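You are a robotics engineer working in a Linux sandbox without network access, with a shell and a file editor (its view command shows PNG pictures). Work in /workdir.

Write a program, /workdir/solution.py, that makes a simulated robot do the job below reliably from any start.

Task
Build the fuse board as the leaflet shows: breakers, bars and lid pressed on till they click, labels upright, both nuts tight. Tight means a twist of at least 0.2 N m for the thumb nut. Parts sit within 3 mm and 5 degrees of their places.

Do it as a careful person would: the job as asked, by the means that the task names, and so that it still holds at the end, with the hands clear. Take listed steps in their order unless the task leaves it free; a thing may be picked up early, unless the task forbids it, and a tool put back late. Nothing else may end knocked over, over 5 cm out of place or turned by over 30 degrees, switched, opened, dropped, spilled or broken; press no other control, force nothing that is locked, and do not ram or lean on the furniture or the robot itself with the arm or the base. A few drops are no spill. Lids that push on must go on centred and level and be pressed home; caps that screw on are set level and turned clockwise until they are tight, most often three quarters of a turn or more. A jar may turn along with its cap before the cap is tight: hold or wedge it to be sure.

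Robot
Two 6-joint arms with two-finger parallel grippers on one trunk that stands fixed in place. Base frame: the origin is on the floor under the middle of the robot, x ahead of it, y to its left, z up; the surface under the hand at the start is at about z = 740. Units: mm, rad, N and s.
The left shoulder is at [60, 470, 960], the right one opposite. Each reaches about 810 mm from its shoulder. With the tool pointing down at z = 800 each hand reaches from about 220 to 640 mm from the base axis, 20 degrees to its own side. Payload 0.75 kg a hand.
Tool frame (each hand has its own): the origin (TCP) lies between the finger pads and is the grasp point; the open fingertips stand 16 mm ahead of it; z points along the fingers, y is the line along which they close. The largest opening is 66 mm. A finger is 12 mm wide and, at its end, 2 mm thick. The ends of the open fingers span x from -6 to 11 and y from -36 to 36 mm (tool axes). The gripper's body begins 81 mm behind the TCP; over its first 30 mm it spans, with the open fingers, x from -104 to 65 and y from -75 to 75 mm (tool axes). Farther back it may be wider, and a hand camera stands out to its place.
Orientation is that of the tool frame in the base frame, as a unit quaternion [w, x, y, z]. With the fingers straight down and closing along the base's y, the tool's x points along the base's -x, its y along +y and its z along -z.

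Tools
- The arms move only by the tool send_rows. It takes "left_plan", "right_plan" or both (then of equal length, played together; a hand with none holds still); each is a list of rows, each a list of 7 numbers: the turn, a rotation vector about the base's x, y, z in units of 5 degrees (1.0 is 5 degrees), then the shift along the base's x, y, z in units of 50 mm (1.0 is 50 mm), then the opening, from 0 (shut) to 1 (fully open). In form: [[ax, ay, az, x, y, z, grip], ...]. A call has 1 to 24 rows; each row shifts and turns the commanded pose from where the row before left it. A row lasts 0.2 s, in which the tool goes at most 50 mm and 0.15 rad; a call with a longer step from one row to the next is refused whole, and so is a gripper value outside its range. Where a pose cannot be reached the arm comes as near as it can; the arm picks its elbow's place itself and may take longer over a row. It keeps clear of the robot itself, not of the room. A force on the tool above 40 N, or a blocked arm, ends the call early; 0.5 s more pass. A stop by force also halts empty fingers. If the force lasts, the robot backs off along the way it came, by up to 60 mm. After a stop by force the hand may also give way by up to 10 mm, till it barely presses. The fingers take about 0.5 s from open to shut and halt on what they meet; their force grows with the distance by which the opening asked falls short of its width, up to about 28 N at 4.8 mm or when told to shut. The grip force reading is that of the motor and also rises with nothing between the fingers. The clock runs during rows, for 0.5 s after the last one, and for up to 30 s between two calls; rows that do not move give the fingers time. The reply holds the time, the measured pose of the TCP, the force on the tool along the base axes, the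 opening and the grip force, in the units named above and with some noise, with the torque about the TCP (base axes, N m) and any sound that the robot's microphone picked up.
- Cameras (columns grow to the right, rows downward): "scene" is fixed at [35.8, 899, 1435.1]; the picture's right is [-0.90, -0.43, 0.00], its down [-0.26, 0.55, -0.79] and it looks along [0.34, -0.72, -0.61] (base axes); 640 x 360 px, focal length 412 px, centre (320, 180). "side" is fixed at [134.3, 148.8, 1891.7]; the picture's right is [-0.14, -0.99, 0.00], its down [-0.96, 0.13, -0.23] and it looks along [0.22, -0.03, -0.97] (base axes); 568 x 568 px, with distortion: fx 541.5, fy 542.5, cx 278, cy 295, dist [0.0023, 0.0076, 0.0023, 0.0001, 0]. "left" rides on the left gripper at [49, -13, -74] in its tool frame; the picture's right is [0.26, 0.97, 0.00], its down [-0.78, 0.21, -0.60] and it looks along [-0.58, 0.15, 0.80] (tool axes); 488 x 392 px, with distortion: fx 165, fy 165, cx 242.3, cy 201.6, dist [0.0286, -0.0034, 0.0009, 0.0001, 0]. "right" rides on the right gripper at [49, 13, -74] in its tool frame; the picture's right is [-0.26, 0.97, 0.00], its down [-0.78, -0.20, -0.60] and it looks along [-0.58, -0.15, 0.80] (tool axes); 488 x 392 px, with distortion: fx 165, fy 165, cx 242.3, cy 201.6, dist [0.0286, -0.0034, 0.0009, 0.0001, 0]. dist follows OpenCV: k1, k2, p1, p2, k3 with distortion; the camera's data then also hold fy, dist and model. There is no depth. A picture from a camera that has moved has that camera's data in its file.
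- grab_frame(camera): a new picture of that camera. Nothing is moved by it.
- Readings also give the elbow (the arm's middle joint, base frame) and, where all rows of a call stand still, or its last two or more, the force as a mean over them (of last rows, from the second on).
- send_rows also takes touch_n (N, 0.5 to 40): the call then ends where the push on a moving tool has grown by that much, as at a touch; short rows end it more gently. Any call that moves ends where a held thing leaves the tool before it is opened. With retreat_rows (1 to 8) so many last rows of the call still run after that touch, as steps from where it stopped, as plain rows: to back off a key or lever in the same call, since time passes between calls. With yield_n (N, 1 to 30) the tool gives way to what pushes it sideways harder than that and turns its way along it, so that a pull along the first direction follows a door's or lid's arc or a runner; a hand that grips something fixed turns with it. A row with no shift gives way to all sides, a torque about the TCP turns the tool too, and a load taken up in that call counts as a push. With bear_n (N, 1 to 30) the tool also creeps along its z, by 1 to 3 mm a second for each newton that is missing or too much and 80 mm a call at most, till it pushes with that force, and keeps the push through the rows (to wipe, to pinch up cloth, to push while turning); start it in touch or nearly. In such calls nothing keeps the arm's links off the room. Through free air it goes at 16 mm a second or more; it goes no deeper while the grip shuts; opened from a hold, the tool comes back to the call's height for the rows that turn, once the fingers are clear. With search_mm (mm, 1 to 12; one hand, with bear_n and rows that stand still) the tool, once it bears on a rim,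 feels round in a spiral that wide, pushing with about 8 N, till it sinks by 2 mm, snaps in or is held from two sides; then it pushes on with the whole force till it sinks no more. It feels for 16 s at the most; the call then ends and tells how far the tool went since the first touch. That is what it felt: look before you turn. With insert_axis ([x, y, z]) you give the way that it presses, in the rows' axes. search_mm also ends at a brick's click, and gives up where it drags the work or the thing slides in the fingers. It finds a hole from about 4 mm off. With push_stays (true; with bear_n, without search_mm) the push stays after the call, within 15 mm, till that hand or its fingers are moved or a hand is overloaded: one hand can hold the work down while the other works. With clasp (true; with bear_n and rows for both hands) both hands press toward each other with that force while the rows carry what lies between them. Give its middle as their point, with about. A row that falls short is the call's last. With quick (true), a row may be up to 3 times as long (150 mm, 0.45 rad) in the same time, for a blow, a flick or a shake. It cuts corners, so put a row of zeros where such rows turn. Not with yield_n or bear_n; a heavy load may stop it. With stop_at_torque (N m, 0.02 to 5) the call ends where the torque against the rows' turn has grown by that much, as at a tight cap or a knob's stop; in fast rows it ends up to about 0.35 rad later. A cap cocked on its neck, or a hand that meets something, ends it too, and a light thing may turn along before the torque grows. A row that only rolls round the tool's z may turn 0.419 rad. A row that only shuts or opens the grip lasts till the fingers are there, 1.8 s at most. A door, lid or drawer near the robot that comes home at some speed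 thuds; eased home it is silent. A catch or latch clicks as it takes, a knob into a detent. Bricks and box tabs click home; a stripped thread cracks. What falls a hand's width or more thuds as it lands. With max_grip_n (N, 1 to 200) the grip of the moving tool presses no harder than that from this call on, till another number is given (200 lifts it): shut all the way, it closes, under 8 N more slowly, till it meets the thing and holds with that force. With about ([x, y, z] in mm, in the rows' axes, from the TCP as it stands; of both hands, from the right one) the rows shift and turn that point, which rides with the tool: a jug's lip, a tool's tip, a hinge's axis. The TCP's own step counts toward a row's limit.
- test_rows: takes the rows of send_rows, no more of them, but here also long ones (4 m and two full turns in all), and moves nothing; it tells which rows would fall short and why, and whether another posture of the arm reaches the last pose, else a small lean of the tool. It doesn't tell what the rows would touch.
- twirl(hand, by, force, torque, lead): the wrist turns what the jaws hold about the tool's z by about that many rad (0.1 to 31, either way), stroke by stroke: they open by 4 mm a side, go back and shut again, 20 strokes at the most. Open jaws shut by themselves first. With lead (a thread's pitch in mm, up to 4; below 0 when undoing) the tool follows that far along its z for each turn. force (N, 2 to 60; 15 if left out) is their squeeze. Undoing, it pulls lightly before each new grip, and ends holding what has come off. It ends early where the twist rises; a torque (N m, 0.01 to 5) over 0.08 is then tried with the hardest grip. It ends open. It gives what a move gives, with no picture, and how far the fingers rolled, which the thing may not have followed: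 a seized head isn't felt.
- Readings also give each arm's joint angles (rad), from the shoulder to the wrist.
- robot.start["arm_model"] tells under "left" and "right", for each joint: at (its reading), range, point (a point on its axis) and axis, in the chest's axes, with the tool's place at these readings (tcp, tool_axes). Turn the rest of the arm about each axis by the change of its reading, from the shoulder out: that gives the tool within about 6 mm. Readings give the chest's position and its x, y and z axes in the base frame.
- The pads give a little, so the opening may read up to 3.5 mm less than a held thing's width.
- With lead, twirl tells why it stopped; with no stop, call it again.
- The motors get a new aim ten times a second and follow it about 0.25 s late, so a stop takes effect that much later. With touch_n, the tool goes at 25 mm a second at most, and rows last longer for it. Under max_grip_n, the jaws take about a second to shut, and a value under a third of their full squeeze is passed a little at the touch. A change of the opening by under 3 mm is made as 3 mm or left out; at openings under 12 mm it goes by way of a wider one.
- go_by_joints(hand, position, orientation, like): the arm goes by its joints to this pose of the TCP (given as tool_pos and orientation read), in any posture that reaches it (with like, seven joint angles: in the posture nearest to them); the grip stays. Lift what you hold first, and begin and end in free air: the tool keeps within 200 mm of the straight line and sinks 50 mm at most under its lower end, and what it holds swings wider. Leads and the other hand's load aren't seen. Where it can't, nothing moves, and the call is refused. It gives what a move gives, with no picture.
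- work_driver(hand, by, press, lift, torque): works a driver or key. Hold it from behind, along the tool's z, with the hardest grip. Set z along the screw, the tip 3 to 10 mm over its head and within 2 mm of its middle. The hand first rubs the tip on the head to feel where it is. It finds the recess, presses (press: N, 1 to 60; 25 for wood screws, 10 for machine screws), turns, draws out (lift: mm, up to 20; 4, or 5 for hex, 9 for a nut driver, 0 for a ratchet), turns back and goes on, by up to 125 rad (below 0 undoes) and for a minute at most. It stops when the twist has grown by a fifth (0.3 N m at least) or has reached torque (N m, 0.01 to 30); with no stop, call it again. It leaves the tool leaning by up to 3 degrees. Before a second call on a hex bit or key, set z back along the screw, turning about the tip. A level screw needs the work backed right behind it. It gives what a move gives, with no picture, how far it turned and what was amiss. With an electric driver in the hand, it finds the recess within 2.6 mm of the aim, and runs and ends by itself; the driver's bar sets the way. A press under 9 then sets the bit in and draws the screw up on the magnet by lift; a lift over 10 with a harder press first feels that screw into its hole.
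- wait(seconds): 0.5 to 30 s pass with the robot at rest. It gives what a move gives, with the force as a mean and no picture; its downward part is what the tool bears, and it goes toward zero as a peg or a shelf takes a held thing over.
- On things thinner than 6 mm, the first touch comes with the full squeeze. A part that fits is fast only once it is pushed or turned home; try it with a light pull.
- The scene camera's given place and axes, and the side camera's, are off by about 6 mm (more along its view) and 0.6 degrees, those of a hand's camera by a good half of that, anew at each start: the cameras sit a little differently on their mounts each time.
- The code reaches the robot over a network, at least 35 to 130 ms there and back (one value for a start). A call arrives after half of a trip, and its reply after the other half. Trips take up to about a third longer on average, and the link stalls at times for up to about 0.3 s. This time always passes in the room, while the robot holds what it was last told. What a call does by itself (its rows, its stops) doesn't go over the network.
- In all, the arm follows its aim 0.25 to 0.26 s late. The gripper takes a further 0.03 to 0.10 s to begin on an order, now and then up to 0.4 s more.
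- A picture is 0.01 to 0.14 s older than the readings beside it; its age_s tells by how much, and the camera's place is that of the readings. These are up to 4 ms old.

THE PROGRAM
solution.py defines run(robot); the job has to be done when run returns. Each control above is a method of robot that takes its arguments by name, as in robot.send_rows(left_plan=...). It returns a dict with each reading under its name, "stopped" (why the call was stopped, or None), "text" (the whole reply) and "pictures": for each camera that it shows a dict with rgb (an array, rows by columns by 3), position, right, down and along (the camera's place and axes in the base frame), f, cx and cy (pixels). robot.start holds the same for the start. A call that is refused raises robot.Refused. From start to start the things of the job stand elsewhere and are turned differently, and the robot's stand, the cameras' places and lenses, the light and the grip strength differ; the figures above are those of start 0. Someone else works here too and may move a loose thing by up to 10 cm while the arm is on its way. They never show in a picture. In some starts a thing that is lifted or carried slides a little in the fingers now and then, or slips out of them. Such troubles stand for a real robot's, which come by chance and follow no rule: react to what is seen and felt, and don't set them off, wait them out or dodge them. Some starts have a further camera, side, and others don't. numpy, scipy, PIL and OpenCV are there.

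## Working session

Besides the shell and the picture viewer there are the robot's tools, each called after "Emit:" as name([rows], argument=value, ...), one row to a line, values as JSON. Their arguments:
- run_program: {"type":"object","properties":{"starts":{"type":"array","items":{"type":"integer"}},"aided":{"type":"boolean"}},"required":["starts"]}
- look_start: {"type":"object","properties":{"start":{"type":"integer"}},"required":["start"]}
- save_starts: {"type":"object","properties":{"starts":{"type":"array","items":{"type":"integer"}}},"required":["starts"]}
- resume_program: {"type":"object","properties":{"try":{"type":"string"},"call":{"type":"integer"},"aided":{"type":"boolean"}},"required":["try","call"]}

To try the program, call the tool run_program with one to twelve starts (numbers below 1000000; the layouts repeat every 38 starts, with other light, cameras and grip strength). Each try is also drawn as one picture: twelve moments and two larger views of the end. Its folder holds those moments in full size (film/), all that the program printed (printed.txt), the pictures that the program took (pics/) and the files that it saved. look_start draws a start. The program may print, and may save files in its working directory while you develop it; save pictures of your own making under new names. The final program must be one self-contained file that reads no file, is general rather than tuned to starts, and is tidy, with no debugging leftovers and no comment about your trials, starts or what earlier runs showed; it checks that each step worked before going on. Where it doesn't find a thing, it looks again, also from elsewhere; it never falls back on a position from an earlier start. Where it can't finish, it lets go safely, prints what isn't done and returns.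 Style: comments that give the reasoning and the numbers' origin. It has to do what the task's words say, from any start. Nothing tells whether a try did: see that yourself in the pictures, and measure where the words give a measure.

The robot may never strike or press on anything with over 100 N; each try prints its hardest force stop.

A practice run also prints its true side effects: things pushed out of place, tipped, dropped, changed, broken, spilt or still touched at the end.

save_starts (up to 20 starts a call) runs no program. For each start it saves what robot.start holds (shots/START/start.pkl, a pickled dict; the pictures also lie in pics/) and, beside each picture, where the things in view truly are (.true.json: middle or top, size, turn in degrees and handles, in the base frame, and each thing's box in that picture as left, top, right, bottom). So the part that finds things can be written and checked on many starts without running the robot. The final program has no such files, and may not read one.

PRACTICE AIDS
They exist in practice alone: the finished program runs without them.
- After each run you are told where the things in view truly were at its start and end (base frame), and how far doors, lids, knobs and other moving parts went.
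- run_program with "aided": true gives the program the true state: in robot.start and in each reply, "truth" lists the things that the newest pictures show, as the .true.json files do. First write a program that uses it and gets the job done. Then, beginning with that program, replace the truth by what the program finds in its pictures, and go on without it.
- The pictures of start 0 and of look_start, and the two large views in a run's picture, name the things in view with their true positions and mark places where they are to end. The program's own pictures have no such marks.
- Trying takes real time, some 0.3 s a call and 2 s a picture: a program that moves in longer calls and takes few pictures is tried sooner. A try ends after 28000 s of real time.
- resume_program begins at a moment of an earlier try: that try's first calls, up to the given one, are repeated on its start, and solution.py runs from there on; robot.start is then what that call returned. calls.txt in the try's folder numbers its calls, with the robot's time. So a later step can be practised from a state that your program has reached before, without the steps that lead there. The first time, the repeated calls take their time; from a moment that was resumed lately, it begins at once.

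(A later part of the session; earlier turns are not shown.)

```bash
cd /workdir; cat dev/ovs.py; cat dev/q.py; cat src/25_parts.py | head -130
```

```text
"ovs.py run n1,n2.. [x0 y0 x1 y1] : sheet of overlays"
import sys,cv2,vw
r=sys.argv[1];ns=sys.argv[2].split(',');b=[int(a) for a in sys.argv[3:7]] or [0,0,976,784];w=b[2]-b[0]
cols=3 if len(ns)>4 else 2 if len(ns)>1 else 1
vw.sheet([cv2.imread('/workdir/runs/%s/ov/%04d.jpg'%(r,int(n)))[b[1]:b[3],b[0]:b[2],::-1] for n in ns],'a',cols,min(1470/cols/w,2.5),ns)
import sys,pickle,numpy as np
np.set_printoptions(precision=3,suppress=True,linewidth=200)
L=pickle.load(open('/workdir/runs/%s/log.pkl'%sys.argv[1],'rb'))
for n,name,kw,r,x in L:
    if int(sys.argv[2])<=n<=int(sys.argv[3]) and name!='grab_frame':
        a=x.get('arm') or kw.get('hand') or [k for k in kw if '_plan' in k][0][:-5]
        print(n,name[:4],a[0],'rows',len(kw.get(a+'_plan',[])),'q',np.delete(r[a+'_joint angles'],2),'aim',x.get('aims',[0])[-1],'F',np.array(r[a+'_contact_force']),r[a+'_opening'],[t[:200] for t in x.get('text',[]) if 'reach' in t or 'heard' in t or 'posture' in t])
# ---------------------------------------------------------------- the things of the job
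# All places are given in the housing's frame: its origin is in the middle of the housing's underside, on the
# mat; x points away from the robot, y to its left. A part's own frame is that of its seat, with the origin in
# the middle of its underside. The sizes (mm) were measured by fitting these shapes to hand camera pictures.

FLOOR, WALL_TOP, SILL, BOSS_TOP, STUD_TOP = 4, 28, 8, 20, 73
STUDS, NOTCHES, SOCKETS = (122, -122), (70, 0, -70), (48, -48)
NOTCH_X, SOCKET_X, TROUGH_X, TROUGH_FLOOR = -85.3, 63.7, -50.4, 29
MAT = (-232, 106.6), (-404, 463), (-8, 0)
TABLE = (-271, 420), (-566, 640), (-38, -8)
NOSE_TOP, COVER_TOP, FIN_X, NUT_HEIGHT = 67.3, 34.4, 54.8, 16


def both(span):
    return span, (-span[1], -span[0])


def fence(xs, ys, zs, thick, colour):
    """Four walls whose outsides span xs and ys."""
    return [box((xs[0], xs[0] + thick), ys, zs, colour), box((xs[1] - thick, xs[1]), ys, zs, colour),
            box(xs, (ys[0], ys[0] + thick), zs, colour), box(xs, (ys[1] - thick, ys[1]), zs, colour)]


def housing_pieces():
    front, ends = (-87, -83.7), [140] + [y + side for y in NOTCHES for side in (11.6, -11.6)] + [-140]
    trough = (TROUGH_X - 8.6, TROUGH_X + 8.6), (-85.7, 85.7)
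    pieces = [box(174, 280, (0, FLOOR), 'white'), box((83.7, 87), 280, (0, WALL_TOP), 'white'),
              box(front, 280, (0, SILL), 'white'), box(35.6, 180.8, (FLOOR, 11.4), 'steel'),
              box(*trough, (FLOOR, TROUGH_FLOOR), 'white'), *fence(*trough, (TROUGH_FLOOR, 37.3), 2.5, 'white')]
    pieces += [box(front, ends[k:k + 2], (0, WALL_TOP), 'white') for k in (0, 2, 4, 6)]
    pieces += [box(174, ys, (0, WALL_TOP), 'white') for ys in both((136.7, 140))]
    pieces += [box(39.2, ys, (FLOOR, 21.2), 'black') for ys in both((90.4, 97.6))]
    for y in STUDS:
        pieces += [rod(0, y, 18, (FLOOR, BOSS_TOP), 'white'), rod(0, y, 6, (BOSS_TOP, STUD_TOP), 'white')]
    for y, colour in zip(SOCKETS, ('blue', 'green')):
        pieces += fence((SOCKET_X - 10, SOCKET_X + 10), (y - 31, y + 31), (FLOOR, 12.8), 2, colour)
    return pieces


def module_pieces(slots, colour):
    """A module for the rail, whose slots are 18 mm apart. Its label is on the far side, its lever on the near."""
    width = 18 * slots - 1.5
    pieces = [box(80.7, width, (7.4, 47.3), 'white'), box(44.2, width, (47.3, NOSE_TOP), colour)]
    pieces += [box(xs, width, (0, 7.4), 'white') for xs in both((18.3, 40.35))]
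    if colour != 'grey':
        pieces += [box((-13.4, -6.4), width - 4, (NOSE_TOP, 75.7), 'black'),
                   box((7.9, 18.3), width - 0.3, (NOSE_TOP, NOSE_TOP + 0.1), 'white', solid=False)]
    return pieces


def bar_pieces(colour):
    return ([box(14, 55.3, (0, 26.8), colour), box(8.6, 53, (26.8, 33.4), 'brass')]
            + [rod(0, 10.3 * k, 5.9, (34.2, 34.3), 'white', solid=False) for k in range(-2, 3)])


def cover_pieces():
    plate = (COVER_TOP - 2.5, COVER_TOP)
    pieces = [box(174, ys, plate, 'white') for ys in both((90.3, 139.8))]
    pieces += [box(xs, 279.6, plate, 'white') for xs in both((23.3, 87))]
    pieces += fence((-87, 87), (-139.8, 139.8), (0, COVER_TOP), 3, 'white')
    pieces += fence((-25.8, 25.8), (-92.8, 92.8), (COVER_TOP, 39.5), 2.5, 'white')
    pieces += [box(xs, 61.7, (COVER_TOP, 47.6), 'white') for xs in both((FIN_X - 4.2, FIN_X + 4.2))]
    return pieces + [rod(0, y, 7.4, (COVER_TOP - 1, COVER_TOP + 0.1), 'hole', solid=False) for y in STUDS]


def comb_pieces():
    copper = (22.6, 23.8)
    return ([box(9.8, 163, (0, 22.6), 'white'), box(8, 161, copper, 'copper')]
            + [box((4, 21.1), (y - 3.6, y + 3.6), copper, 'copper') for y in range(-63, 64, 18)])


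def leaflet_pieces():
    """Room, in steps, for an A3 card that leans back by 30 degrees; the origin is in the middle of its foot."""
    return [box((10 * k, 200), 480, (0, 17 * (k + 1)), 'white') for k in range(15)]


def finger_pieces(side):
    """A finger in the tool's frame, with y counted from its pad."""
    def slab(*levels):
        return np.array([(x, side * y, z) for xs, ys, z in levels for x in xs for y in ys], float), 'black', True
    waist = (-20.7, 17.8), (5, 23.1), -35
    return ([slab(((-2.35, 7.55), (0, 1.4), 15.75), waist)],
            [slab(waist, ((-28.5, 18), (6.5, 24), -57)), box(41, (7 * side, 24.5 * side), (-85, -56), 'black'),
             rod(17, -48, 22, (3.5 * side, 25.5 * side), 'black', axis=1)])


MODULES = {'main': (2, 'red'), 'trip': (2, 'yellow'), 'orange': (1, 'orange'), 'blue': (1, 'blue'),
           'green': (1, 'green'), 'blank': (1, 'grey')}
SHAPES = {
    'housing': Shape(housing_pieces(), 3.5), 'leaflet': Shape(leaflet_pieces(), 100),
    'mat': Shape([box(*MAT, 'mat')], 8), 'table': Shape([box(*TABLE, 'wood')], 10),
    **{kind: Shape(module_pieces(*sort), 2) for kind, sort in MODULES.items()},
    'neutral': Shape(bar_pieces('blue'), 2), 'earth': Shape(bar_pieces('green'), 2),
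    'grommet': Shape([box(xs, 28.5, (0, 22.4), 'black') for xs in both((2.4, 6.3))]
                     + [box(4.8, 22, (3, 22.4), 'black')], 1.5),
    'sleeve': Shape([rod(0, 0, 15.8, (0, 39.8), 'black'), rod(0, 0, 9.3, (-0.1, 39.9), 'hole', solid=False)], 1.5),
    'nut': Shape([rod(0, 0, 25.3, (0, NUT_HEIGHT), 'mirror'),
                  rod(0, 0, 25.1, (-0.1, NUT_HEIGHT + 0.1), 'brass', solid=False),
                  rod(0, 0, 5.6, (-0.2, NUT_HEIGHT + 0.2), 'hole', solid=False)], 1.5),
    'comb': Shape(comb_pieces(), 2.5), 'cover': Shape(cover_pieces(), 4),
    'lid': Shape([box(57.3, 191.2, (0, 24), 'smoke')], 4),
    # The robot keeps its hands some 25 mm off its trunk, whose top is at z = 833.
    'trunk': Shape([box((-300, 208), 1240, (0, 862), 'black')], 200),
    'clutter': Shape([box(1000, 1500, (0, 90), 'black')], 200),
    'palm': Shape([box(46, 150, (-111, -81), 'black')], 20),
    **{('blade', side): Shape(finger_pieces(side)[0], 2) for side in (1, -1)},
    **{('knuckle', side): Shape(finger_pieces(side)[1], 20) for side in (1, -1)},
}


def slot(first, slots=1):
    """The seat of a module on the rail, whose slots are counted from the left."""
    return pose(p=(0, 81 - 18 * (first - 1) - 9 * (slots - 1), FLOOR))


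# The leaflet's steps in their order: each part with its seat.
SEATS = [*[('grommet', pose(p=(NOTCH_X, y, SILL - 3))) for y in NOTCHES],
         *[(kind, pose(p=(SOCKET_X, y, FLOOR))) for kind, y in zip(('neutral', 'earth'), SOCKETS)],
         ('main', slot(1, 2)), ('trip', slot(3, 2)), ('orange', slot(5)), ('blue', slot(6)), ('blue', slot(7)),
         ('green', slot(8)), ('green', slot(9)), ('blank', slot(10)), ('comb', pose(p=(TROUGH_X, 0, TROUGH_FLOOR))),
         *[('sleeve', pose(p=(0, y, BOSS_TOP))) for y in STUDS], ('cover', pose(p=(0, 0, WALL_TOP))),
         *[('nut', pose(p=(0, y, WALL_TOP + COVER_TOP))) for y in STUDS], ('lid', pose(p=(0, 0, WALL_TOP + COVER_TOP)))]
```

```bash
cd /workdir; ./py dev/ovs.py 015_start40 62,68,75,80,96,101; ls runs/015_start40 runs/015_start40/hold
```

```text
runs/015_start40:
calls.txt
film
film.png
found.pkl
hold
log.pkl
out.txt
ov
pics
printed.txt
solution.py
st

runs/015_start40/hold:
117.pkl
120.pkl
132.pkl
138.pkl
150.pkl
154.pkl
173.pkl
176.pkl
188.pkl
195.pkl
206.pkl
208.pkl
212.pkl
216.pkl
221.pkl
225.pkl
230.pkl
235.pkl
240.pkl
245.pkl
250.pkl
252.pkl
257.pkl
262.pkl
267.pkl
272.pkl
302.pkl
304.pkl
31.pkl
324.pkl
326.pkl
331.pkl
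333.pkl
338.pkl
343.pkl
345.pkl
350.pkl
355.pkl
360.pkl
364.pkl
369.pkl
374.pkl
379.pkl
384.pkl
389.pkl
393.pkl
43.pkl
56.pkl
68.pkl
```

View /workdir/v/a.png

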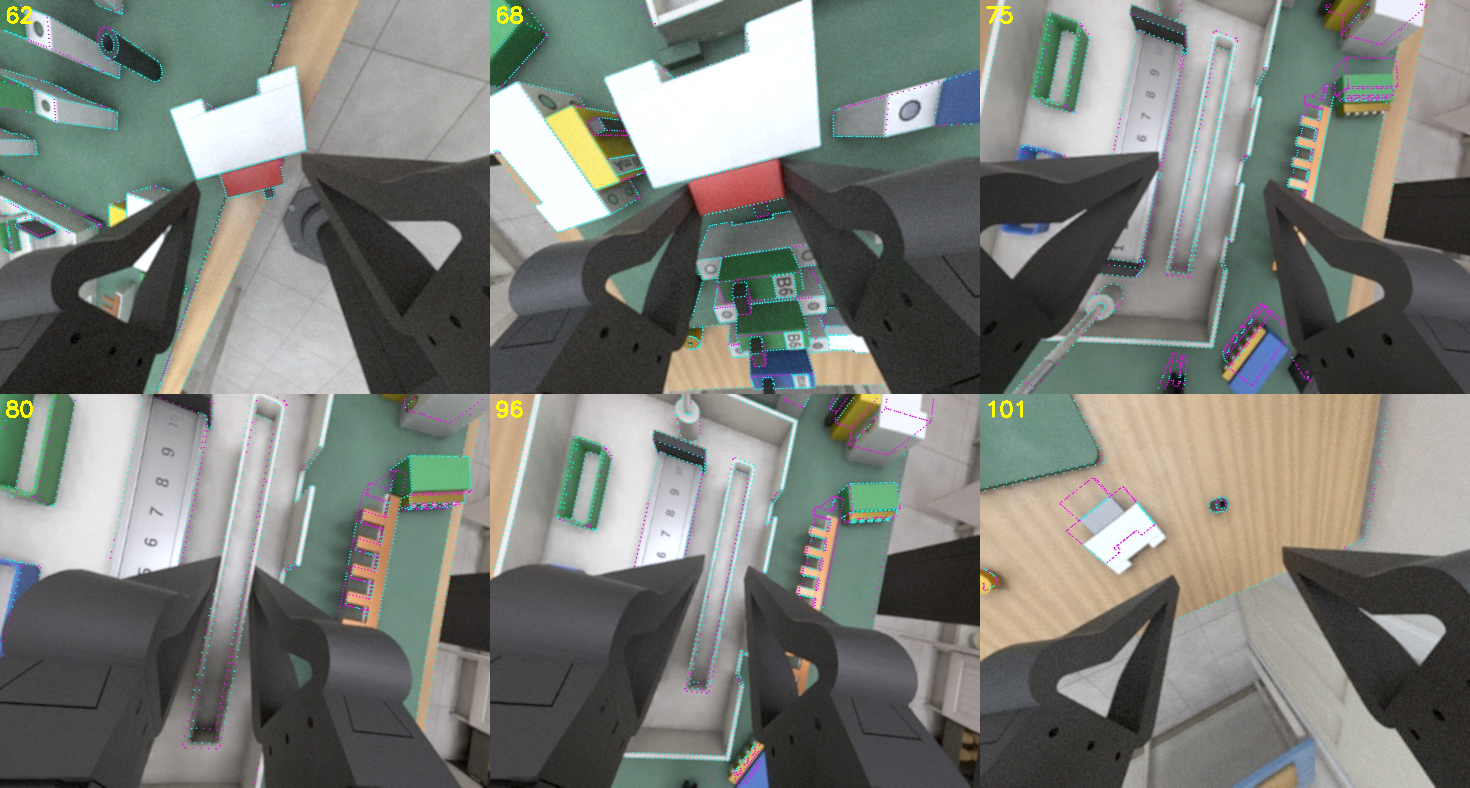

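```bash
cd /workdir; cat src/30_sight.py | sed -n 95,290p
```

```text
    def slopes(self, pixels):
        """The rays through pixels, as x / z and y / z."""
        K = np.array([[self.f[0], 0, self.centre[0]], [0, self.f[1], self.centre[1]], [0, 0, 1]])
        return cv2.undistortPoints(np.asarray(pixels, float).reshape(-1, 1, 2), K, self.dist)[:, 0]

    def shows(self, pixels, margin=3):
        u, v = pixels[..., 0], pixels[..., 1]
        return (u >= margin) & (v >= margin) & (u <= self.width - 1 - margin) & (v <= self.height - 1 - margin)

    def read(self, pixels, image=None):
        """Interpolated values at an array (rows, columns, 2) of pixels."""
        return cv2.remap(self.image if image is None else image, pixels.astype(np.float32), None,
                         cv2.INTER_LINEAR, borderMode=cv2.BORDER_REPLICATE)

    def cast_of(self, things):
        """(thing, pose in the camera's frame) for the riders and for those things whose place is known."""
        back = inv(self.T)
        return [(thing, back @ thing.T) for thing in [*things, *self.riders] if thing.local is not None]

    def render(self, things, stride):
        """Pixels of a grid, and the depth, colour and shaded tone that the things should have there."""
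        grid = np.stack(np.meshgrid(np.arange(0, self.width, stride), np.arange(0, self.height, stride)), -1)
        depth, _, colour, normal = trace(self.cast_of(things), self.slopes(grid))
        shape = grid.shape[:2]
        return grid, depth.reshape(shape), colour.reshape(shape), self.tones(colour, normal).reshape(*shape, 3)

    def tones(self, colour, normal):
        """Light comes from above: an upright face has about 0.55 of the brightness of a level one."""
        return RGB[colour] * (0.55 + 0.45 * np.clip(normal @ self.T[2, :3], -0.3, 1))[..., None]


def trace(cast, slopes):
    """Depth, index in the cast (-1 for none), colour and normal of what each ray meets first."""
    slopes = slopes.astype(np.float32)
    rays = np.c_[slopes, np.ones(len(slopes), np.float32)]
    depth = np.full(len(rays), np.inf, np.float32)
    who, colour = np.full(len(rays), -1), np.zeros(len(rays), int)
    normal = np.zeros((len(rays), 3), np.float32)
    for index, (thing, T) in enumerate(cast):
        shape = thing.shape
        corners = place(T, shape.boxes)
        flat = corners[..., :2] / np.maximum(corners[..., 2:], 0.1)
        low, high = flat.min(1), flat.max(1)
        ahead = corners[..., 2] > 0.1
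        # A piece that reaches behind the camera may show anywhere, one wholly behind it nowhere.
        low[~ahead.all(1)], high[~ahead.all(1)] = -9, 9
        low[~ahead.any(1)], high[~ahead.any(1)] = 9, -9
        near = np.flatnonzero(((slopes > low.min(0)) & (slopes < high.max(0))).all(1))
        x, y = slopes[near, :1], slopes[near, 1:]
        ray, piece = np.nonzero((x > low[:, 0]) & (x < high[:, 0]) & (y > low[:, 1]) & (y < high[:, 1]))
        ray = near[ray]
        normals = shape.planes[..., :3] @ T[:3, :3].T.astype(np.float32)
        offsets = normals @ T[:3, 3].astype(np.float32) - shape.planes[..., 3]
        for group, faces in ((shape.count[piece] <= 6, 6), (shape.count[piece] > 6, MOST_FACES)):
            r, p = ray[group], piece[group]
            if not len(r):
                continue
            rate = np.einsum('kfi,ki->kf', normals[p, :faces], rays[r])
            reach = offsets[p, :faces] / np.where(np.abs(rate) < 1e-9, 1e-9, rate)
            entry = np.where(rate < 0, reach, -np.inf)
            face, enter = entry.argmax(1), entry.max(1)
            hits = np.flatnonzero((enter < np.where(rate >= 0, reach, np.inf).min(1)) & (enter > 0)
                                  & (enter < depth[r]))
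            hits = hits[np.argsort(-enter[hits])]       # the nearest hit is written last
            r, p = r[hits], p[hits]
            depth[r], who[r], colour[r], normal[r] = enter[hits], index, shape.colour[p], normals[p, face[hits]]
    return depth, who, colour, normal


class Edges:
    """The points on the edges of the sought things that a view should show, and the step in colour at each."""

    def __init__(self, view, things, sought):
        self.view = view
        cast = view.cast_of(things)
        self.cast, self.poses = zip(*cast)
        found = [(np.zeros(0, int), np.zeros(0, int), np.zeros((0, 3)), np.zeros((0, 3)), np.zeros(0))]
        for index, (thing, T) in enumerate(cast):
            if thing not in sought:
                continue
            shape = thing.shape
            points, eye = place(T, shape.points), inv(T)[:3, 3] - shape.points
            front1, front2 = dot(shape.n1, eye) > 0, dot(shape.n2, eye) > 0
            along = shape.along @ T[:3, :3].T
            run = (along[:, :2] - points[:, :2] * along[:, 2:] / np.maximum(points[:, 2:], 1))
            span = norm(run, axis=1) * shape.lengths * view.f[0] / np.maximum(points[:, 2], 1)
            # Points closer than 2.5 px tell the same, so they are thinned, evenly by the golden ratio.
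            spaced = np.arange(len(span)) * 0.618034 % 1 < span / 2.5
            keep = np.flatnonzero(np.where(shape.smooth, front1 != front2, front1 | front2 | shape.hollow)
                                  & spaced & (points[:, 2] > 8) & view.shows(view.pixels(points)))
            found.append((np.full(len(keep), index), keep, points[keep], along[keep], span[keep]))
        who, sample, points, along, span = (np.concatenate(column) for column in zip(*found))
        slopes = points[:, :2] / points[:, 2:]
        across = unit(along[:, :2] - slopes * along[:, 2:])[:, ::-1] * (-1, 1)
        aside = across * 1.0 / view.f[0]
        depth, met, colour, normal = (a.reshape(3, len(who), *a.shape[1:]) for a in
                                      trace(cast, np.vstack([slopes, slopes - aside, slopes + aside])))
        tones = view.tones(colour[1:], normal[1:])[:, :, None] * GLEAMS[colour[1:], :, None]
        steps = tones[1] - tones[0]
        plain = np.array([t.plain for t in self.cast] + [True])[met[1:]]
        hidden = np.minimum(depth[1], depth[2]) < points[:, 2] * 0.85
        crease = (dot(normal[1], normal[2]) < 0.8) | (np.abs(np.minimum(depth[1], 9e3) - depth[2]) > 6)
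        # What lies behind all known things may have any colour, but is at least brighter than a black one.
        sure = (norm(steps[:, 0], axis=1) > 28) & ((met[1:] >= 0).all(0) | (colour[1:] == COLOUR['black']).any(0))
        sure &= (colour[1:] != COLOUR['mirror']).all(0)
        keep = ((depth[0] > points[:, 2] - 0.6) & ((met[1] == who) | (met[2] == who)) & (sure | crease)
                & (plain | (met[1:] == who)).all(0) & ~hidden)
        self.who, self.sample = who[keep], sample[keep]
        self.expected = (unit(steps) * sure[:, None, None])[keep].swapaxes(1, 2).astype(np.float32)
        self.sure = sure[keep]
        same = colour[1] == colour[2]
        self.trust = (np.where(same, np.where(sure, 0.5, 0.2), 1.0) * np.where(sure | same, 1, 0.4))[keep]
        self.local, self.heading = np.zeros((2, len(self.who), 3))
        for index in np.unique(self.who):
            mine, shape = self.who == index, self.cast[index].shape
            self.local[mine], self.heading[mine] = shape.points[self.sample[mine]], shape.along[self.sample[mine]]

    def now(self):
        """The points and their edges' directions in the camera's frame, at the present poses."""
        back = inv(self.view.T)
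        self.poses = [T if thing.local is None else back @ thing.T for thing, T in zip(self.cast, self.poses)]
        T = np.array(self.poses)[self.who]
        return (np.einsum('kij,kj->ki', T[:, :3, :3], self.local) + T[:, :3, 3],
                np.einsum('kij,kj->ki', T[:, :3, :3], self.heading))

    def aim(self):
        """Where the points should show, and the directions along and across their edges there."""
        points, along = self.now()
        start = self.view.pixels(points)
        tangent = unit(self.view.pixels(points + along * 0.2) - start)
        self.across = tangent[:, ::-1] * (-1, 1)
        return points, start, tangent

    def match(self, spread):
        """Looks across each edge, about spread px far, for the strongest near step of the right colour."""
        view = self.view
        _, start, tangent = self.aim()
        self.target, self.weight = start, np.zeros(len(start))
        if not len(start):
            return
        spread = np.broadcast_to(spread, len(start))[:, None]
        reach = np.ceil(1.3 * spread.max())
        offsets = np.arange(-reach - 1, reach + 1.1, 0.5)
        line = start[:, None] + offsets[:, None] * self.across[:, None]
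        profile = sum(view.read(line + tangent[:, None] * k) for k in (-1.2, 0, 1.2)) / 3
        change = profile[:, 2:] - profile[:, :-2]
        size = np.sqrt(dot(change, change))
        towards = (change @ self.expected).max(2)
        strength = np.where(self.sure[:, None], towards * np.clip(towards / (size + 1e-6), 0, 1) ** 2, size)
        # Steps count relative to the brightness, so that a dark edge can stand beside a bright one.
        level = np.sqrt(profile[:, 1:-1] @ np.full(3, 1 / 3) + 20) / 11
        middle, offsets = strength[:, 1:-1], offsets[2:-2]
        peak = ((middle >= strength[:, :-2]) & (middle > strength[:, 2:]) & view.shows(line[:, 2:-2], 1)
                & (np.abs(offsets) <= 1.4 * spread))
        merit = np.sqrt(np.clip(middle / level[:, 1:-1], 0, 30)) * np.exp(-0.5 * (offsets / spread) ** 2)
        best = np.where(peak, merit, 0).argmax(1)
        k = np.arange(len(best))
        left, top, right = strength[k, best], strength[k, best + 1], strength[k, best + 2]
        shift = offsets[best] + 0.25 * np.clip((left - right) / np.minimum(left - 2 * top + right, -1e-6), -1, 1)
        self.target = start + shift[:, None] * self.across
        # Grain makes steps of up to about 3 grey levels a pixel; from 10 on an edge is beyond doubt.
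        self.weight = self.trust * peak[k, best] * np.clip((top / level[k, best + 1] - 3) / 7, 0, 1)

    def errors(self):
        """Each point's distance in px from its match, and how a twist of its thing changes that."""
        points, T = self.now()[0], self.view.T
        pull = self.across * self.view.f
        pull = np.c_[pull, -dot(pull, points[:, :2]) / points[:, 2]] / points[:, 2:] @ T[:3, :3].T
        return (dot(self.view.pixels(points) - self.target, self.across),
                np.c_[pull, np.cross(place(T, points), pull)])

    def agreement(self, thing):
        """How much edge of a thing should show, and how much of it is found within about a pixel."""
        if not len(self.who) or thing not in self.cast or thing.local is None:
            return np.zeros(2)
        mine = self.who == self.cast.index(thing)
        return np.array([self.trust[mine].sum(),
                         self.weight[mine] @ np.exp(-0.5 * (self.errors()[0][mine] / 0.8) ** 2)])

    def contrast(self, moves, blur):
        """For each move of all points in the camera's frame: how well their steps show in the blurred picture."""
        view, points = self.view, self.aim()[0]
        some = np.flatnonzero(self.sure)
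        some = some[::len(some) // 260 + 1]
        soft = cv2.GaussianBlur(view.image, (0, 0), blur)
        pixels, aside = view.pixels(place(moves, points[some]).astype(np.float32)), self.across[some] * blur
        change = view.read(pixels + aside, soft) - view.read(pixels - aside, soft)
        towards = (change.swapaxes(0, 1) @ self.expected[some]).max(2).T
        clear = np.tanh(towards / 50) * (towards ** 2 / (dot(change, change) + 1))
        return (clear * view.shows(pixels)) @ self.trust[some] / max(self.trust[some].sum(), 1e-6)
```

```bash
cd /workdir; grep -H "register" runs/01[2-5]*/out.txt | grep -v "register 3 True 0.[56]" | awk '{print}' | cut -c6-150 | grep -v 015_start40 | head -70
```

```text
014_start14/out.txt: 152     register 3 True 0.71 [-6.8 -2.2  0. ][-0.   0.   0.6] [ 0.6 -0.1 -0. ][-0.   0.  -0.1]
014_start37/out.txt: 306     register 4 True 0.74 [-7.4  5.6  0. ][0. 0. 0.] [ 0.7 -0.1 -0. ][0.  0.  0.2]
014_start37/out.txt: 315     register 4 True 0.75 [-9.3 10.7 -0. ][-0.  -0.  -0.4] [ 0.4  0.1 -0. ][-0.  0. -0.]
014_start8/out.txt: 106     register 2 True 0.46 [ -3.1 -31.7   0. ][ 0.  -0.   0.2] [ 0.2  0.4 -0. ][ 0.  -0.  -0.5]
014_start8/out.txt: 106     register 1 False 0.38 [0. 0. 0.][0. 0. 0.] [0. 0. 0.][0. 0. 0.]
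014_start8/out.txt: 150     register 2 True 0.34 [0. 0. 0.][0. 0. 0.] [0. 0. 0.][0. 0. 0.]
014_start8/out.txt: 150     register 1 False 0.32 [0. 0. 0.][0. 0. 0.] [0. 0. 0.][0. 0. 0.]
014_start8/out.txt: 152     register 2 True 0.32 [0. 0. 0.][0. 0. 0.] [0. 0. 0.][0. 0. 0.]
014_start8/out.txt: 152     register 1 False 0.34 [0. 0. 0.][0. 0. 0.] [0. 0. 0.][0. 0. 0.]
014_start8/out.txt: 154     register 2 True 0.26 [0. 0. 0.][0. 0. 0.] [0. 0. 0.][0. 0. 0.]
014_start8/out.txt: 154     register 1 False 0.36 [0. 0. 0.][0. 0. 0.] [0. 0. 0.][0. 0. 0.]
014_start8/out.txt: 156     register 2 True 0.32 [0. 0. 0.][0. 0. 0.] [0. 0. 0.][0. 0. 0.]
014_start8/out.txt: 156     register 1 False 0.29 [0. 0. 0.][0. 0. 0.] [0. 0. 0.][0. 0. 0.]
014_start8/out.txt: 158     register 2 True 0.35 [0. 0. 0.][0. 0. 0.] [0. 0. 0.][0. 0. 0.]
014_start8/out.txt: 158     register 1 False 0.33 [0. 0. 0.][0. 0. 0.] [0. 0. 0.][0. 0. 0.]
014_start8/out.txt: 161     register 2 True 0.41 [0. 0. 0.][0. 0. 0.] [0. 0. 0.][0. 0. 0.]
014_start8/out.txt: 161     register 1 False 0.40 [0. 0. 0.][0. 0. 0.] [0. 0. 0.][0. 0. 0.]
014_start8/out.txt: 163     register 2 True 0.42 [2.3 0.5 0. ][-0. -0. -0.] [ 1.2  0.2 -0. ][-0.   0.   0.1]
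014_start8/out.txt: 163     register 1 False 0.41 [0. 0. 0.][0. 0. 0.] [0. 0. 0.][0. 0. 0.]
014_start8/out.txt: 166     register 2 True 0.39 [0. 0. 0.][0. 0. 0.] [0. 0. 0.][0. 0. 0.]
014_start8/out.txt: 166     register 1 False 0.44 [ 0. -0. -0.][-0.  0.  0.] [11.1  5.3  1. ][0.7 0.4 5.4]
014_start8/out.txt: 175     register 2 True 0.43 [-0.9  1.8 -0. ][-0.   0.  -0.2] [-1.  -0.1 -0. ][-0.   0.   0.2]
014_start8/out.txt: 175     register 1 False 0.42 [-0.1  0.1 -0. ][ 0. -0. -0.] [-1.3 -0.1  0.3][0.1 0.2 0.5]
014_start8/out.txt: 184     register 2 True 0.44 [ 1.  -3.4  0. ][-0.   0.   0.2] [-0.3 -0.6  0. ][-0.   0.   0.1]
014_start8/out.txt: 184     register 1 False 0.38 [0. 0. 0.][0. 0. 0.] [0. 0. 0.][0. 0. 0.]
014_start8/out.txt: 189     register 2 True 0.51 [-0.6  2.9  0. ][-0.  0.  0.] [1.4 0.9 0. ][-0.  -0.  -1.3]
014_start8/out.txt: 189     register 1 False 0.53 [ 0. -0. -0.][-0. -0. -0.] [ 3.7  3.2 -0.2][ 0.3 -0.3 -1.9]
014_start8/out.txt: 195     register 2 True 0.26 [0. 0. 0.][0. 0. 0.] [0. 0. 0.][0. 0. 0.]
014_start8/out.txt: 195     register 1 False 0.31 [0. 0. 0.][0. 0. 0.] [0. 0. 0.][0. 0. 0.]
014_start8/out.txt: 197     register 2 True 0.26 [0. 0. 0.][0. 0. 0.] [0. 0. 0.][0. 0. 0.]
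014_start8/out.txt: 197     register 1 False 0.28 [0. 0. 0.][0. 0. 0.] [0. 0. 0.][0. 0. 0.]
014_start8/out.txt: 199     register 2 True 0.29 [0. 0. 0.][0. 0. 0.] [0. 0. 0.][0. 0. 0.]
014_start8/out.txt: 199     register 1 False 0.35 [0. 0. 0.][0. 0. 0.] [0. 0. 0.][0. 0. 0.]
014_start8/out.txt: 201     register 2 True 0.35 [0. 0. 0.][0. 0. 0.] [0. 0. 0.][0. 0. 0.]
014_start8/out.txt: 201     register 1 False 0.34 [0. 0. 0.][0. 0. 0.] [0. 0. 0.][0. 0. 0.]
014_start8/out.txt: 203     register 2 True 0.49 [-0.4  0.2 -0. ][-0.  0. -0.] [-1.7 -0.  -0. ][-0. -0.  1.]
014_start8/out.txt: 203     register 1 False 0.51 [ 0.  0. -0.][ 0. -0. -0.] [-2.3 -0.4 -0.8][-0.2  0.6  1.7]
014_start8/out.txt: 206     register 2 True 0.24 [0. 0. 0.][0. 0. 0.] [0. 0. 0.][0. 0. 0.]
014_start8/out.txt: 206     register 1 False 0.25 [0. 0. 0.][0. 0. 0.] [0. 0. 0.][0. 0. 0.]
014_start8/out.txt: 208     register 2 True 0.28 [0. 0. 0.][0. 0. 0.] [0. 0. 0.][0. 0. 0.]
014_start8/out.txt: 208     register 1 False 0.30 [0. 0. 0.][0. 0. 0.] [0. 0. 0.][0. 0. 0.]
014_start8/out.txt: 210     register 2 True 0.48 [-0.2  3.3  0. ][-0.  0.  0.] [ 2.6 -0.3 -0. ][0.  0.  0.2]
014_start8/out.txt: 210     register 1 False 0.44 [ 0. -0.  0.][-0. -0.  0.] [ 1.5 -1.3 -0.5][1.4 0.6 0.4]
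014_start8/out.txt: 215     register 2 True 0.32 [0. 0. 0.][0. 0. 0.] [0. 0. 0.][0. 0. 0.]
014_start8/out.txt: 215     register 1 False 0.30 [0. 0. 0.][0. 0. 0.] [0. 0. 0.][0. 0. 0.]
015_start46/out.txt:  79     register 2 True 0.59 [ 3.8  2.5 -0.1][-0.  -0.  -0.3] [ 1.5 -0.7  0. ][-0. -0.  1.]
015_start46/out.txt:  85     register 2 True 0.64 [2.8 0.5 0.1][-0.   0.  -0.2] [ 0.9 -0.4 -0. ][ 0.  -0.  -0.9]
015_start46/out.txt:  91     register 2 True 0.61 [-1.8  0.8 -0. ][-0.  -0.  -0.2] [0.2 0.  0. ][0.  0.  0.1]
015_start46/out.txt: 198     register 4 True 0.54 [ 0.7 -2.3 -0. ][-0.  -0.  -0.1] [ 0.4  0.7 -0. ][-0.   0.  -0.6]
015_start46/out.txt: 198     register 3 False 0.57 [ 0.1 -0.  -0. ][-0. -0. -0.] [3.4 2.8 0.4][ 2.  -0.2  0.5]
015_start46/out.txt: 203     register 4 True 0.62 [4.6 3.9 0. ][ 0.  -0.  -0.4] [-2.6 -0.2  0.7][-0.3  0.1 -0.7]
015_start46/out.txt: 218     register 5 True 0.61 [-3.3 -0.8 -0. ][-0. -0.  0.] [-0.4 -0.6  0. ][0.  0.1 0.3]
015_start46/out.txt: 289     register 5 True 0.66 [ 1.  -1.3  0.1][ 0.   0.  -0.2] [-0.1 -0.   0. ][-0.1 -0.   1.1]
015_start46/out.txt: 295     register 5 True 0.66 [-1.1 -4.   0.1][-0.   0.   0.6] [-1.4 -0.1  0. ][-0.1 -0.  -0.1]
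015_start46/out.txt: 359     register 5 True 0.58 [-8.3 -8.1  0. ][-0.   0.  -0.1] [-1.5 -0.4 -0.1][-0.  -0.   0.6]
015_start52/out.txt: 104     register 2 True 0.61 [ 3.  -3.3 -0. ][ 0.  -0.   0.4] [-0. -0.  0.][ 0. -0.  0.]
015_start52/out.txt: 120     register 2 True 0.57 [2.7 2.  0.1][-0.   0.   0.1] [ 1.1 -0.  -0. ][ 0.  -0.  -0.1]
015_start52/out.txt: 120     register 1 False 0.66 [ 0.2 -0.1 -0. ][-0. -0.  0.] [ 0.5 -1.1  0. ][ 0.3 -0.3  0.8]
015_start52/out.txt: 127     register 2 True 0.59 [ 0.3 -2.  -0. ][ 0.  -0.   0.5] [-0.  0. -0.][-0.  0.  0.]
015_start52/out.txt: 161     register 2 False 0.41 [0. 0. 0.][0. 0. 0.] [0. 0. 0.][0. 0. 0.]
015_start52/out.txt: 326     register 7 True 0.62 [-0.6 -2.1 -0. ][-0.   0.   0.1] [ 0.  -0.1 -0. ][-0.  0.  0.]
015_start52/out.txt: 328     register 7 True 0.64 [ 0.2 -0.7 -0.1][-0.   0.   0.1] [ 0.2 -0.  -0. ][-0.  0.  0.]
015_start52/out.txt: 330     register 7 True 0.63 [-0.2 -0.5 -0. ][-0. -0. -0.] [ 0.1 -0.  -0. ][-0.  0.  0.]
015_start52/out.txt: 332     register 7 True 0.62 [ 0.2 -2.2 -0. ][-0.   0.   0.2] [ 0.1 -0.  -0. ][-0.  0.  0.]
015_start53/out.txt: 130     register 5 True 0.56 [-0.5  2.8 -0. ][-0.   0.  -0.2] [ 0.  -0.2 -0. ][-0. -0.  0.]
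015_start53/out.txt: 132     register 5 True 0.57 [-0.3 -0.4 -0. ][-0.  0. -0.] [ 0.  -0.1 -0. ][ 0.  0. -0.]
```

```bash
cd /workdir; grep -E "pull|slid|==|!!" runs/015_start52/out.txt | cut -c1-190 | uniq | head -70
```

```text
  27 !! mat: the fingers missed their hold
  42 !! mat: the grommet is not where it was
  77 == slide housing [-52.4  53.   -0. ] t 164 [('main', array([  81.7, -407.2,   17.8])), ('nut', array([  11.4, -414.7,    3.1]))]
  84     pull [-5.6  5.7 -9. ] F [ 25.1 -18.9  -3.4] 17.6 mat [582.2  46.7 747.7] yaw -0.3 housing [ 0.9 -1.   0.1][ 0.   0.  -0.1]
  86     pull [-5.6  5.7 -9. ] F [ 23.7 -17.5  -3.7] 17.6 mat [570.2  58.3 747.8] yaw -0.3 housing [-0.2 -0.5  0.2][ 0.   0.  -0.3]
  88     pull [-5.3  6.  -9. ] F [ 23.4 -17.8  -5.2] 17.6 mat [557.3  68.9 747.9] yaw -0.1 housing [-0.9 -0.1  0.2][ 0.   0.  -0.3]
  90     pull [-5.1  6.2 -9. ] F [ 21.1 -17.9  -4.5] 17.6 mat [546.2  80.3 748. ] yaw -0.0 housing [-1.6  0.3  0.2][ 0.   0.  -0.4]
  92     pull [-4.2  6.8 -9. ] F [ 20.5 -19.4  -5.2] 17.6 mat [535.2  91.7 748. ] yaw -0.1 housing [-2.3  0.9  0.2][ 0.   0.  -0.4]
 102   slid, left [ 0.1  0.9 -0. ] yaw -0.0 housing [-3.1  2.2  0.2][ 0.   0.  -0.3] table [ 53.  -51.9  -0.5][ 0.  -0.  -0.3]
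 102 == earth t 205 wall 339 wait 280 pics 27
 143 == cover t 282 wall 454 wait 389 pics 34
 163 == nut t 314 wall 503 wait 434 pics 40
 224 !! nut: the left arm fell short: stopped in row 4 (left hand): the held thing left the tool; the commanded pose is now the measured one
 232 == nut t 476 wall 787 wait 713 pics 48
 235 !! nut: the nut is not where it was
 318 == slide cover [ 54.  -48.9  -0. ] t 704 [('main', array([  96.9, -426.8,   15.2]))]
 325     pull [ 5.9 -5.4 -9. ] F [-20.4  17.   10.3] 9.6 mat [530.2  97.5 746.9] yaw -0.4 housing [-1.5  2.3  0.2][ 0.2 -0.5 -0.1]
 327     pull [ 5.8 -5.5 -9. ] F [-26.8  24.4  10.6] 9.6 mat [541.7  88.6 746.9] yaw -0.6 housing [-0.9  1.6  0.1][ 0.1 -0.5 -0.1]
 329     pull [ 5.7 -5.6 -9. ] F [-28.8  24.6   9.6] 9.6 mat [552.5  79.1 746.9] yaw -0.7 housing [-0.2  0.9  0.1][ 0.1 -0.4 -0.1]
 331     pull [ 5.5 -5.8 -9. ] F [-27.6  25.2   9.4] 9.6 mat [563.6  69.7 747. ] yaw -0.6 housing [0.4 0.4 0.1][ 0.1 -0.4 -0.1]
 335   slid, left [  8.7 -11.6  -0. ] yaw -0.7 housing [ 1.2 -0.5  0.1][ 0.1 -0.4 -0.2] table [  6.2 -17.9  -0.7][0.  0.  0.7]
 335 !! mat: the left arm can not reach there
 336 !! The fuse board is built.
 336 !! end t 737 wall 1360 wait 1277 pics 64
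```

```bash
cd /workdir; awk '$1>=140 && $1<=200' runs/015_start52/out.txt | cut -c1-200 | head -90
```

```text
 140    >> ['heard: snap']
 140     press 28 F [4.4, -0.8, 16.9] z 33.6  part [ 0.2  0.9 -1.1][ 0.2 -0.4  0.2]
 143     line err [0.3 0.6 0.1] 
 143   inserted True
 143 == cover t 282 wall 454 wait 389 pics 34
 143  pick cover left cost 9 at [ -9.3 410.2  26.2] tilt 0 w 8 pad [-54.8   0.   43. ] lean 8 > 7 to [-2.2  3.5 30.1] True
 145    look l fixed 0.63 hand [ 0.5 -1.  -0.1] cover 248/293 moved [ 2.8 -0.6 -0. ][-0.1 -0.1 -0.3] 
 146     line err [-1.8 -0.3 -0.9] 
 147     line err [-0.4  0.2  0.5] 
 148     holds 9.6 33.0
 150    look l fixed 0.49 hand [-0.2 -0.5 -0.2] cover 159/237 moved [-0.1 -0.3 -0.5][ 0.3  0.  -0.1]  part [-1.1 -0.3 42.1][ 0.4  0.  -0.7]
 150     hold [-0.1 -0.1  0.3][-0.2 -0.2 -0. ]  
 151     line err [-1.5  0.7 -2.2]  part [-1.7  0.9 20.5][0.1 0.3 0.1]
 152    look l fixed 0.51 hand [-0.6 -0.3 -0.5] cover 164/240 moved [-0.6 -0.3 -0.5][ 0.1 -0.  -0.1]  part [-2.1  0.7 20.1][0.2 0.3 0. ]
 152     hold [0.1 0.  0. ][ 0. -0. -0.]  
 153     line err [-1.1  0.8 -1.6]  part [-1.2  0.8 16.2][ 0.2  0.2 -0.1]
 154     line err [ 1.4 -0.8 -1.1]  part [ 1.5 -0.9 15.2][-0.3 -0.2  0.1]
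 155     line err [-0.5  1.1 -0.7]  part [-0.4  1.3  2.6][-0.1 -0.2  0.2]
 156     press 5 F [-9.5, 7.4, 6.1] z 82.2  part [-0.8  1.5  2. ][ 0.1 -0.1  0.1]
 157    look l fixed 0.51 hand [-0.3 -0.4 -0. ] cover 183/246 moved [-0.4 -0.5 -0.6][-0.4  0.5  0. ]  part [-1.   1.1  1.5][-0.3  0.5 -0. ]
 157     hold [-0.  -0.1 -0. ][-0.6  0.4 -0.1]  
 160     line err [-0.4  1.1  0.1] 
 160   inserted False
 161     register 3 True 0.56 [-29.6   4.8  -0. ][-0.  -0.  -0.4] [ 1.2 -0.1  0. ][-0.   0.  -0.3]
 161     register 2 False 0.41 [0. 0. 0.][0. 0. 0.] [0. 0. 0.][0. 0. 0.]
 161    look l fixed 0.43 hand [-0.   0.   0.3] cover 172/243 moved [-0.1  0.1  0. ][-0. -0.  0.] 
 163    look l fixed 0.59 hand [-0.2  1.2  0.1] cover 234/325 moved [0.  0.2 0.2][ 0.1 -0.1 -0. ] 
 163   lies_in True [-0.9  1.5  1.4][-0.3  0.5  0. ]
 163 == nut t 314 wall 503 wait 434 pics 40
 163  pick nut left cost 9 at [-153.3 -124.4    9. ] tilt 1 w 25 pad [ 0.   0.  10.5] lean 15 > 15 to [ -3.5 124.7  69.8] True
 165    look l fixed 0.54 hand [ 0.3 -0.7 -1.7] nut 64/82 moved [-0.4  0.2  0. ][ 0.   0.  -0.6] 
 166     line err [-0.6 -0.1  0.6] 
 167     line err [ 0.4  2.9 -0.9] 
 168     line err [ 0.7 -2.4  1.4] 
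 169     holds 25.0 32.9
 172    look l fixed 0.55 hand [-0.3 -1.5  1.5] nut 60/76 moved [-0.4 -1.8  0.6][ 1.1 -0.4 -0.1]  part [-2.4 -0.9 35.5][ 1.1 -0.2 -0.2]
 172     hold [0. 0. 1.][ 0.  -1.3  0. ]  
 173     line err [-1.6  0.4 -2.4]  part [-1.6  0.2 18.2][ 1.1 -0.1 -0.2]
 174    look l fixed 0.55 hand [-0.3  0.4 -0.9] nut 63/78 moved [-0.3  0.5 -1.1][ 0.8 -0.1 -0.1]  part [-1.9  0.8 17.1][ 1.9 -0.3 -0.3]
 174     hold [-0.1  0.   0.2][ 0.1 -0.8  0.1]  
 175     line err [-0.6  0.7 -0.5]  part [-0.7  0.5 15.1][ 1.9  0.1 -0.4]
 176     line err [0.4 0.9 4.9]  part [0.5 0.6 5.5][ 1.7 -0.2 -0.3]
 177     press 5 F [8.0, -2.0, 13.1] z 90.4  part [0.5 0.5 5.3][ 1.5 -0.2 -0.4]
 180     line err [0.7 0.3 1.3] 
 180   inserted False
 181    look l fixed 0.60 hand [ 0.3 -0.5  0.9] nut 86/96 moved [-0.1 -0.5  0.9][2.8 2.  0.2] 
 181   lies_in True [0.3 0.1 6.2][ 4.3  1.9 -0.2]
 181   screw
 183    look l fixed 0.66 hand [ 0.8  0.3 -0.2] nut 74/87 moved [ 1.1 -0.  -0. ][ 0.3  0.2 -0.1] 
 184     line err [-0.5 -0.3  0.7] 
 185     twist 0.00 F [ 5.3 -3.4  9.9] 275 deg lean 1 err [-0.2 -1.  -0.7] Mz 0.06 25.0
 188     twist 0.76 F [-4.7  1.5  7. ] 275 deg lean 0 err [-0.3 -0.9 -0.1] Mz 0.10 25.0
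 191     twist 1.53 F [-11.    5.8   0.3] 275 deg lean 1 err [ 0.4 -0.8  0.8] Mz 0.07 24.6
 193     line err [0. 0. 0.] 
 195    look l fixed 0.66 hand [-0.2 -0.   0.1] nut 76/87 moved [0.5 0.2 0.3][ 0.3  0.  -0.1] 
 196     line err [-0.1 -0.2  0.1] 
 197     twist 2.29 F [ 1.2 -1.6 -7.3] 275 deg lean 1 err [-0.7 -1.1  0.1] Mz 0.08 24.3
 199     twist 3.06 F [ 9.2 -5.1 -7.9] 275 deg lean 1 err [-1.3 -0.4  0.1] Mz 0.05 24.3
```

```bash
cd /workdir; awk '$1>=200 && $1<=318' runs/015_start52/out.txt | grep -v "line err" | cut -c1-170 | head -90
```

```text
 201     twist 3.82 F [10.5 -6.5 -6.1] 275 deg lean 1 err [-0.7 -1.7  0.9] Mz 0.06 24.6
 205    look l fixed 0.67 hand [ 0.3  0.2 -0. ] nut 74/91 moved [-0.2  0.   1.1][ 0.2 -0.  -0. ] 
 207     twist 4.58 F [ 7.6 -4.2 12.7] 275 deg lean 0 err [ 0.6 -0.5  1.9] Mz 0.08 24.6
 209     twist 5.35 F [ -0.5   0.  -11.3] 25 deg lean 0 err [-0.2  0.9 -1. ] Mz 0.06 25.0
 210     twist 5.42 F [14.1 -5.7 -8.7] 25 deg lean 1 err [ 0.6  0.8 -2.2] Mz 0.09 25.0
 211     twist 5.49 F [16.9 -6.7 -6.3] 25 deg lean 1 err [ 0.5 -0.2  0.5] Mz 0.06 25.0
 212     twist 5.56 F [ 6.9 -2.4 -8.8] 25 deg lean 1 err [ 0.3 -0.8 -0.3] Mz 0.09 25.0
 213     twist 5.62 F [15.7 -9.5 -8.1] 25 deg lean 0 err [-0.4 -0.9  0.3] Mz 0.06 25.0
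 214     twist 5.69 F [ 5.9 -4.8 -8.1] 25 deg lean 0 err [-1.1 -2.   0.2] Mz 0.09 25.0
 215     twist 5.76 F [ 9.1 -6.7 -6. ] 25 deg lean 0 err [-1.6 -2.6  0.2] Mz 0.10 25.0
 216     twist 5.83 F [ 1.6 -3.5 -3.3] 25 deg lean 1 err [-1.4 -3.3  0.7] Mz 0.04 25.0
 217     twist 5.90 F [-8.5  3.3 -1.6] 25 deg lean 0 err [-1.5 -2.8 -1.7] Mz 0.05 25.0
 218     twist 5.97 F [ 17.2 -11.2  -6.3] 25 deg lean 0 err [-1.7 -1.6 -3.7] Mz 0.16 25.0
 219     twist 6.04 F [ -1.2  -1.  -11.4] 25 deg lean 0 err [-2.  -1.  -2.4] Mz 0.27 24.3
 221     twist 6.11 F [-2.3 -0.2  7.3] 25 deg lean 1 err [ 0.3 -5.3  4.3] Mz 0.13 23.7
 222    >> ['stopped in row 4 (left hand): the held thing left the tool; the commanded pose is now the measured one']
 224 !! nut: the left arm fell short: stopped in row 4 (left hand): the held thing left the tool; the commanded pose is now the measured one
 224   recover
 224   screw
 226     sync l [ 0.7 -0.5  0.1]
 228    look l fixed 0.65 hand [-1.  -0.5  0. ] nut 69/87 moved [0.9 0.1 0.3][ 0.2 -0.1 -0.1] 
 230     twist 6.18 F [ 7.1 -5.3 -7. ] 25 deg lean 1 err [-0.7 -1.8 -0.8] Mz 0.42 24.6
 232 == nut t 476 wall 787 wait 713 pics 48
 232  pick nut right cost 11 at [  62.8 -464.3    6. ] tilt 7 w 25 pad [ 0.   0.  10.5] lean 20 > 16 to [  -1.9 -119.6   69.1] True
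 235    look r fixed 0.47 hand [-3.5 -4.5 -1.7] nut 101/107 moved [ 1.  -0.9 -1. ][0.9 2.9 0.1] 
 235     take nut False [ 103.6 -473.8    4.6] 0/19 gain 354/245 [0. 0. 0.][0. 0. 0.]
 235 !! nut: the nut is not where it was
 235   recover
 235   seek
 237    look r fixed 0.50 hand [-1.2 -0.  -0.2]  
 239    look r fixed 0.65 hand [0.4 0.  0.3]  
 239     take nut True [  63.6 -465.6    0. ] 112/122 gain 1106/537 [-1.8  0.5  0.1][ 0.1 -0.1  0.1]
 239   seek
 239  pick nut right cost 12 at [  63.6 -465.6    0. ] tilt 0 w 25 pad [ 0.   0.  10.5] lean 23 > 23 to [  -2.1 -119.8   69. ] True
 241    look r fixed 0.51 hand [ 0.3 -1.2 -0.4] nut 73/95 moved [-0.2 -0.2  0.6][ 0.1 -0.3 -0.9] 
 244     holds 24.6 32.4
 246    look r fixed 0.62 hand [ 0.2  1.4 -0.9] nut 58/78 moved [0.6 2.1 0. ][ 0.  -0.1 -0.2]  part [ 0.4  1.8 32.1][ 0.2  0.  -0.3]
 246     hold [-1.1  0.3 -0.5][ 0.1 -0.1  0.1]  
 248    look r fixed 0.59 hand [-0.1  0.1 -0.1] nut 60/78 moved [ 0.   0.3 -0.2][ 0.1 -0.1 -0.2]  part [ 0.4 -0.7 17.8][ 0.2 -0.4 -0.2]
 248     hold [-0.2  0.   0.2][ 0.1 -0.2  0.2]  
 251     press 5 F [7.8, 7.5, 13.5] z 90.1  part [0.  0.2 8.4][ 0.8 -0.6 -0.3]
 254   inserted False
 255    look r fixed 0.71 hand [-0.1  0.1  0.1] nut 77/94 moved [ 0.1 -0.  -0. ][-0.8 -0.   0. ] 
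 255   lies_in True [0.  0.2 8.4][ 0.  -0.6 -0.3]
 255   screw
 257    look r fixed 0.56 hand [-0.  -0.3  0.5] nut 69/91 moved [-0.1  0.2  1.1][-0.   0.1  0. ] 
 259     twist 0.00 F [-13.8 -16.9   1.9] 110 deg lean 30 err [-1.2 -1.  -3.9] Mz 0.13 24.3
 262     twist 0.31 F [ -9.  -12.8   4.4] 110 deg lean 30 err [ 1.3 -1.5  0.3] Mz 0.13 24.6
 265     twist 0.61 F [-12.8 -18.5   4.5] 110 deg lean 31 err [ 1.2 -1.6  0.2] Mz 0.15 25.0
 268     twist 0.92 F [-13.2 -17.4   3.8] 110 deg lean 31 err [ 0.9 -1.7  0.3] Mz 0.15 24.3
 271     twist 1.22 F [-12.7 -18.3   4.6] 110 deg lean 30 err [ 1.6 -1.4  0.3] Mz 0.15 24.6
 274     twist 1.53 F [-14.  -18.1   1.6] 110 deg lean 31 err [ 1.2 -1.   0.6] Mz 0.13 25.0
 276     twist 1.83 F [-12.9 -17.2   0.6] 110 deg lean 31 err [ 1.  -1.1 -0.2] Mz 0.14 24.6
 280    look r fixed 0.57 hand [-0.2  0.9 -0. ] nut 69/95 moved [-0.4 -0.1  0.5][-0.  0. -0.] 
 282     twist 2.14 F [-15.4 -19.4   0.1] 110 deg lean 30 err [-1.1 -0.3 -5. ] Mz 0.15 24.3
 284     twist 2.44 F [-13.9 -19.2   1.3] 110 deg lean 31 err [ 0.4 -0.4 -0. ] Mz 0.17 25.0
 286     twist 2.75 F [-14.3 -17.5   1. ] 110 deg lean 31 err [ 0.7 -0.  -0.3] Mz 0.12 24.6
 288     twist 3.06 F [-12.8 -17.1   0.5] 110 deg lean 31 err [ 1.  -0.5 -0.5] Mz 0.15 24.3
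 290     twist 3.36 F [-13.  -18.4   1.7] 110 deg lean 31 err [ 1.1 -0.6  0. ] Mz 0.17 25.0
 292     twist 3.67 F [-13.5 -18.5   1. ] 110 deg lean 30 err [ 1.  -0.2  0.2] Mz 0.15 25.0
 294     twist 3.97 F [-12.5 -18.2   1.5] 110 deg lean 31 err [ 1.3 -0.3  0.7] Mz 0.14 24.3
 298    look r fixed 0.60 hand [ 0.2 -0.3  0.1] nut 73/94 moved [ 0.3 -0.3  0.5][-0.  0.  0.] 
 300     twist 4.28 F [-13.1 -18.   -0.2] 110 deg lean 31 err [ 1.5 -0.5  1.6] Mz 0.16 24.6
 302     twist 4.58 F [-13.8 -17.9  -0.4] 110 deg lean 31 err [ 0.9 -0.5  1.1] Mz 0.13 25.0
 304     twist 4.89 F [-13.4 -17.6   0.5] 110 deg lean 31 err [ 1.4 -0.6  1.6] Mz 0.16 24.3
 306     twist 5.19 F [-14.1 -18.4   1.4] 110 deg lean 31 err [ 1.5 -0.6  1.4] Mz 0.17 24.6
 308     twist 5.50 F [14.9 10.5 -2.3] 30 deg lean 30 err [ 0.9 -0.8  0.6] Mz 0.13 25.0
 309     twist 5.58 F [-4.2 -5.1 -4.8] 30 deg lean 31 err [ 0.8 -0.9  0.8] Mz 0.02 25.0
 310     twist 5.67 F [-10.4 -12.4   1.3] 25 deg lean 31 err [ 0.9 -1.   1.2] Mz 0.15 25.0
 311     twist 5.74 F [-11.3 -17.    0.7] 25 deg lean 31 err [ 1.2 -1.1  1.4] Mz 0.18 25.0
 313     twist 5.81 F [15.5 10.3 -2.8] 30 deg lean 31 err [ 0.5 -1.9  0.7] Mz 0.13 24.3
 314     twist 5.89 F [-4.2 -5.  -1.7] 30 deg lean 31 err [-0.1 -0.9  0.9] Mz 0.06 24.3
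 315     twist 5.97 F [-13.2 -14.1   0.7] 25 deg lean 31 err [ 0.7 -0.4  1.3] Mz 0.43 24.3
 316     twist 6.04 F [-13.3 -17.8   1. ] 25 deg lean 31 err [-0.7  0.3  1.6] Mz 0.34 25.0
 318 == slide cover [ 54.  -48.9  -0. ] t 704 [('main', array([  96.9, -426.8,   15.2]))]
```

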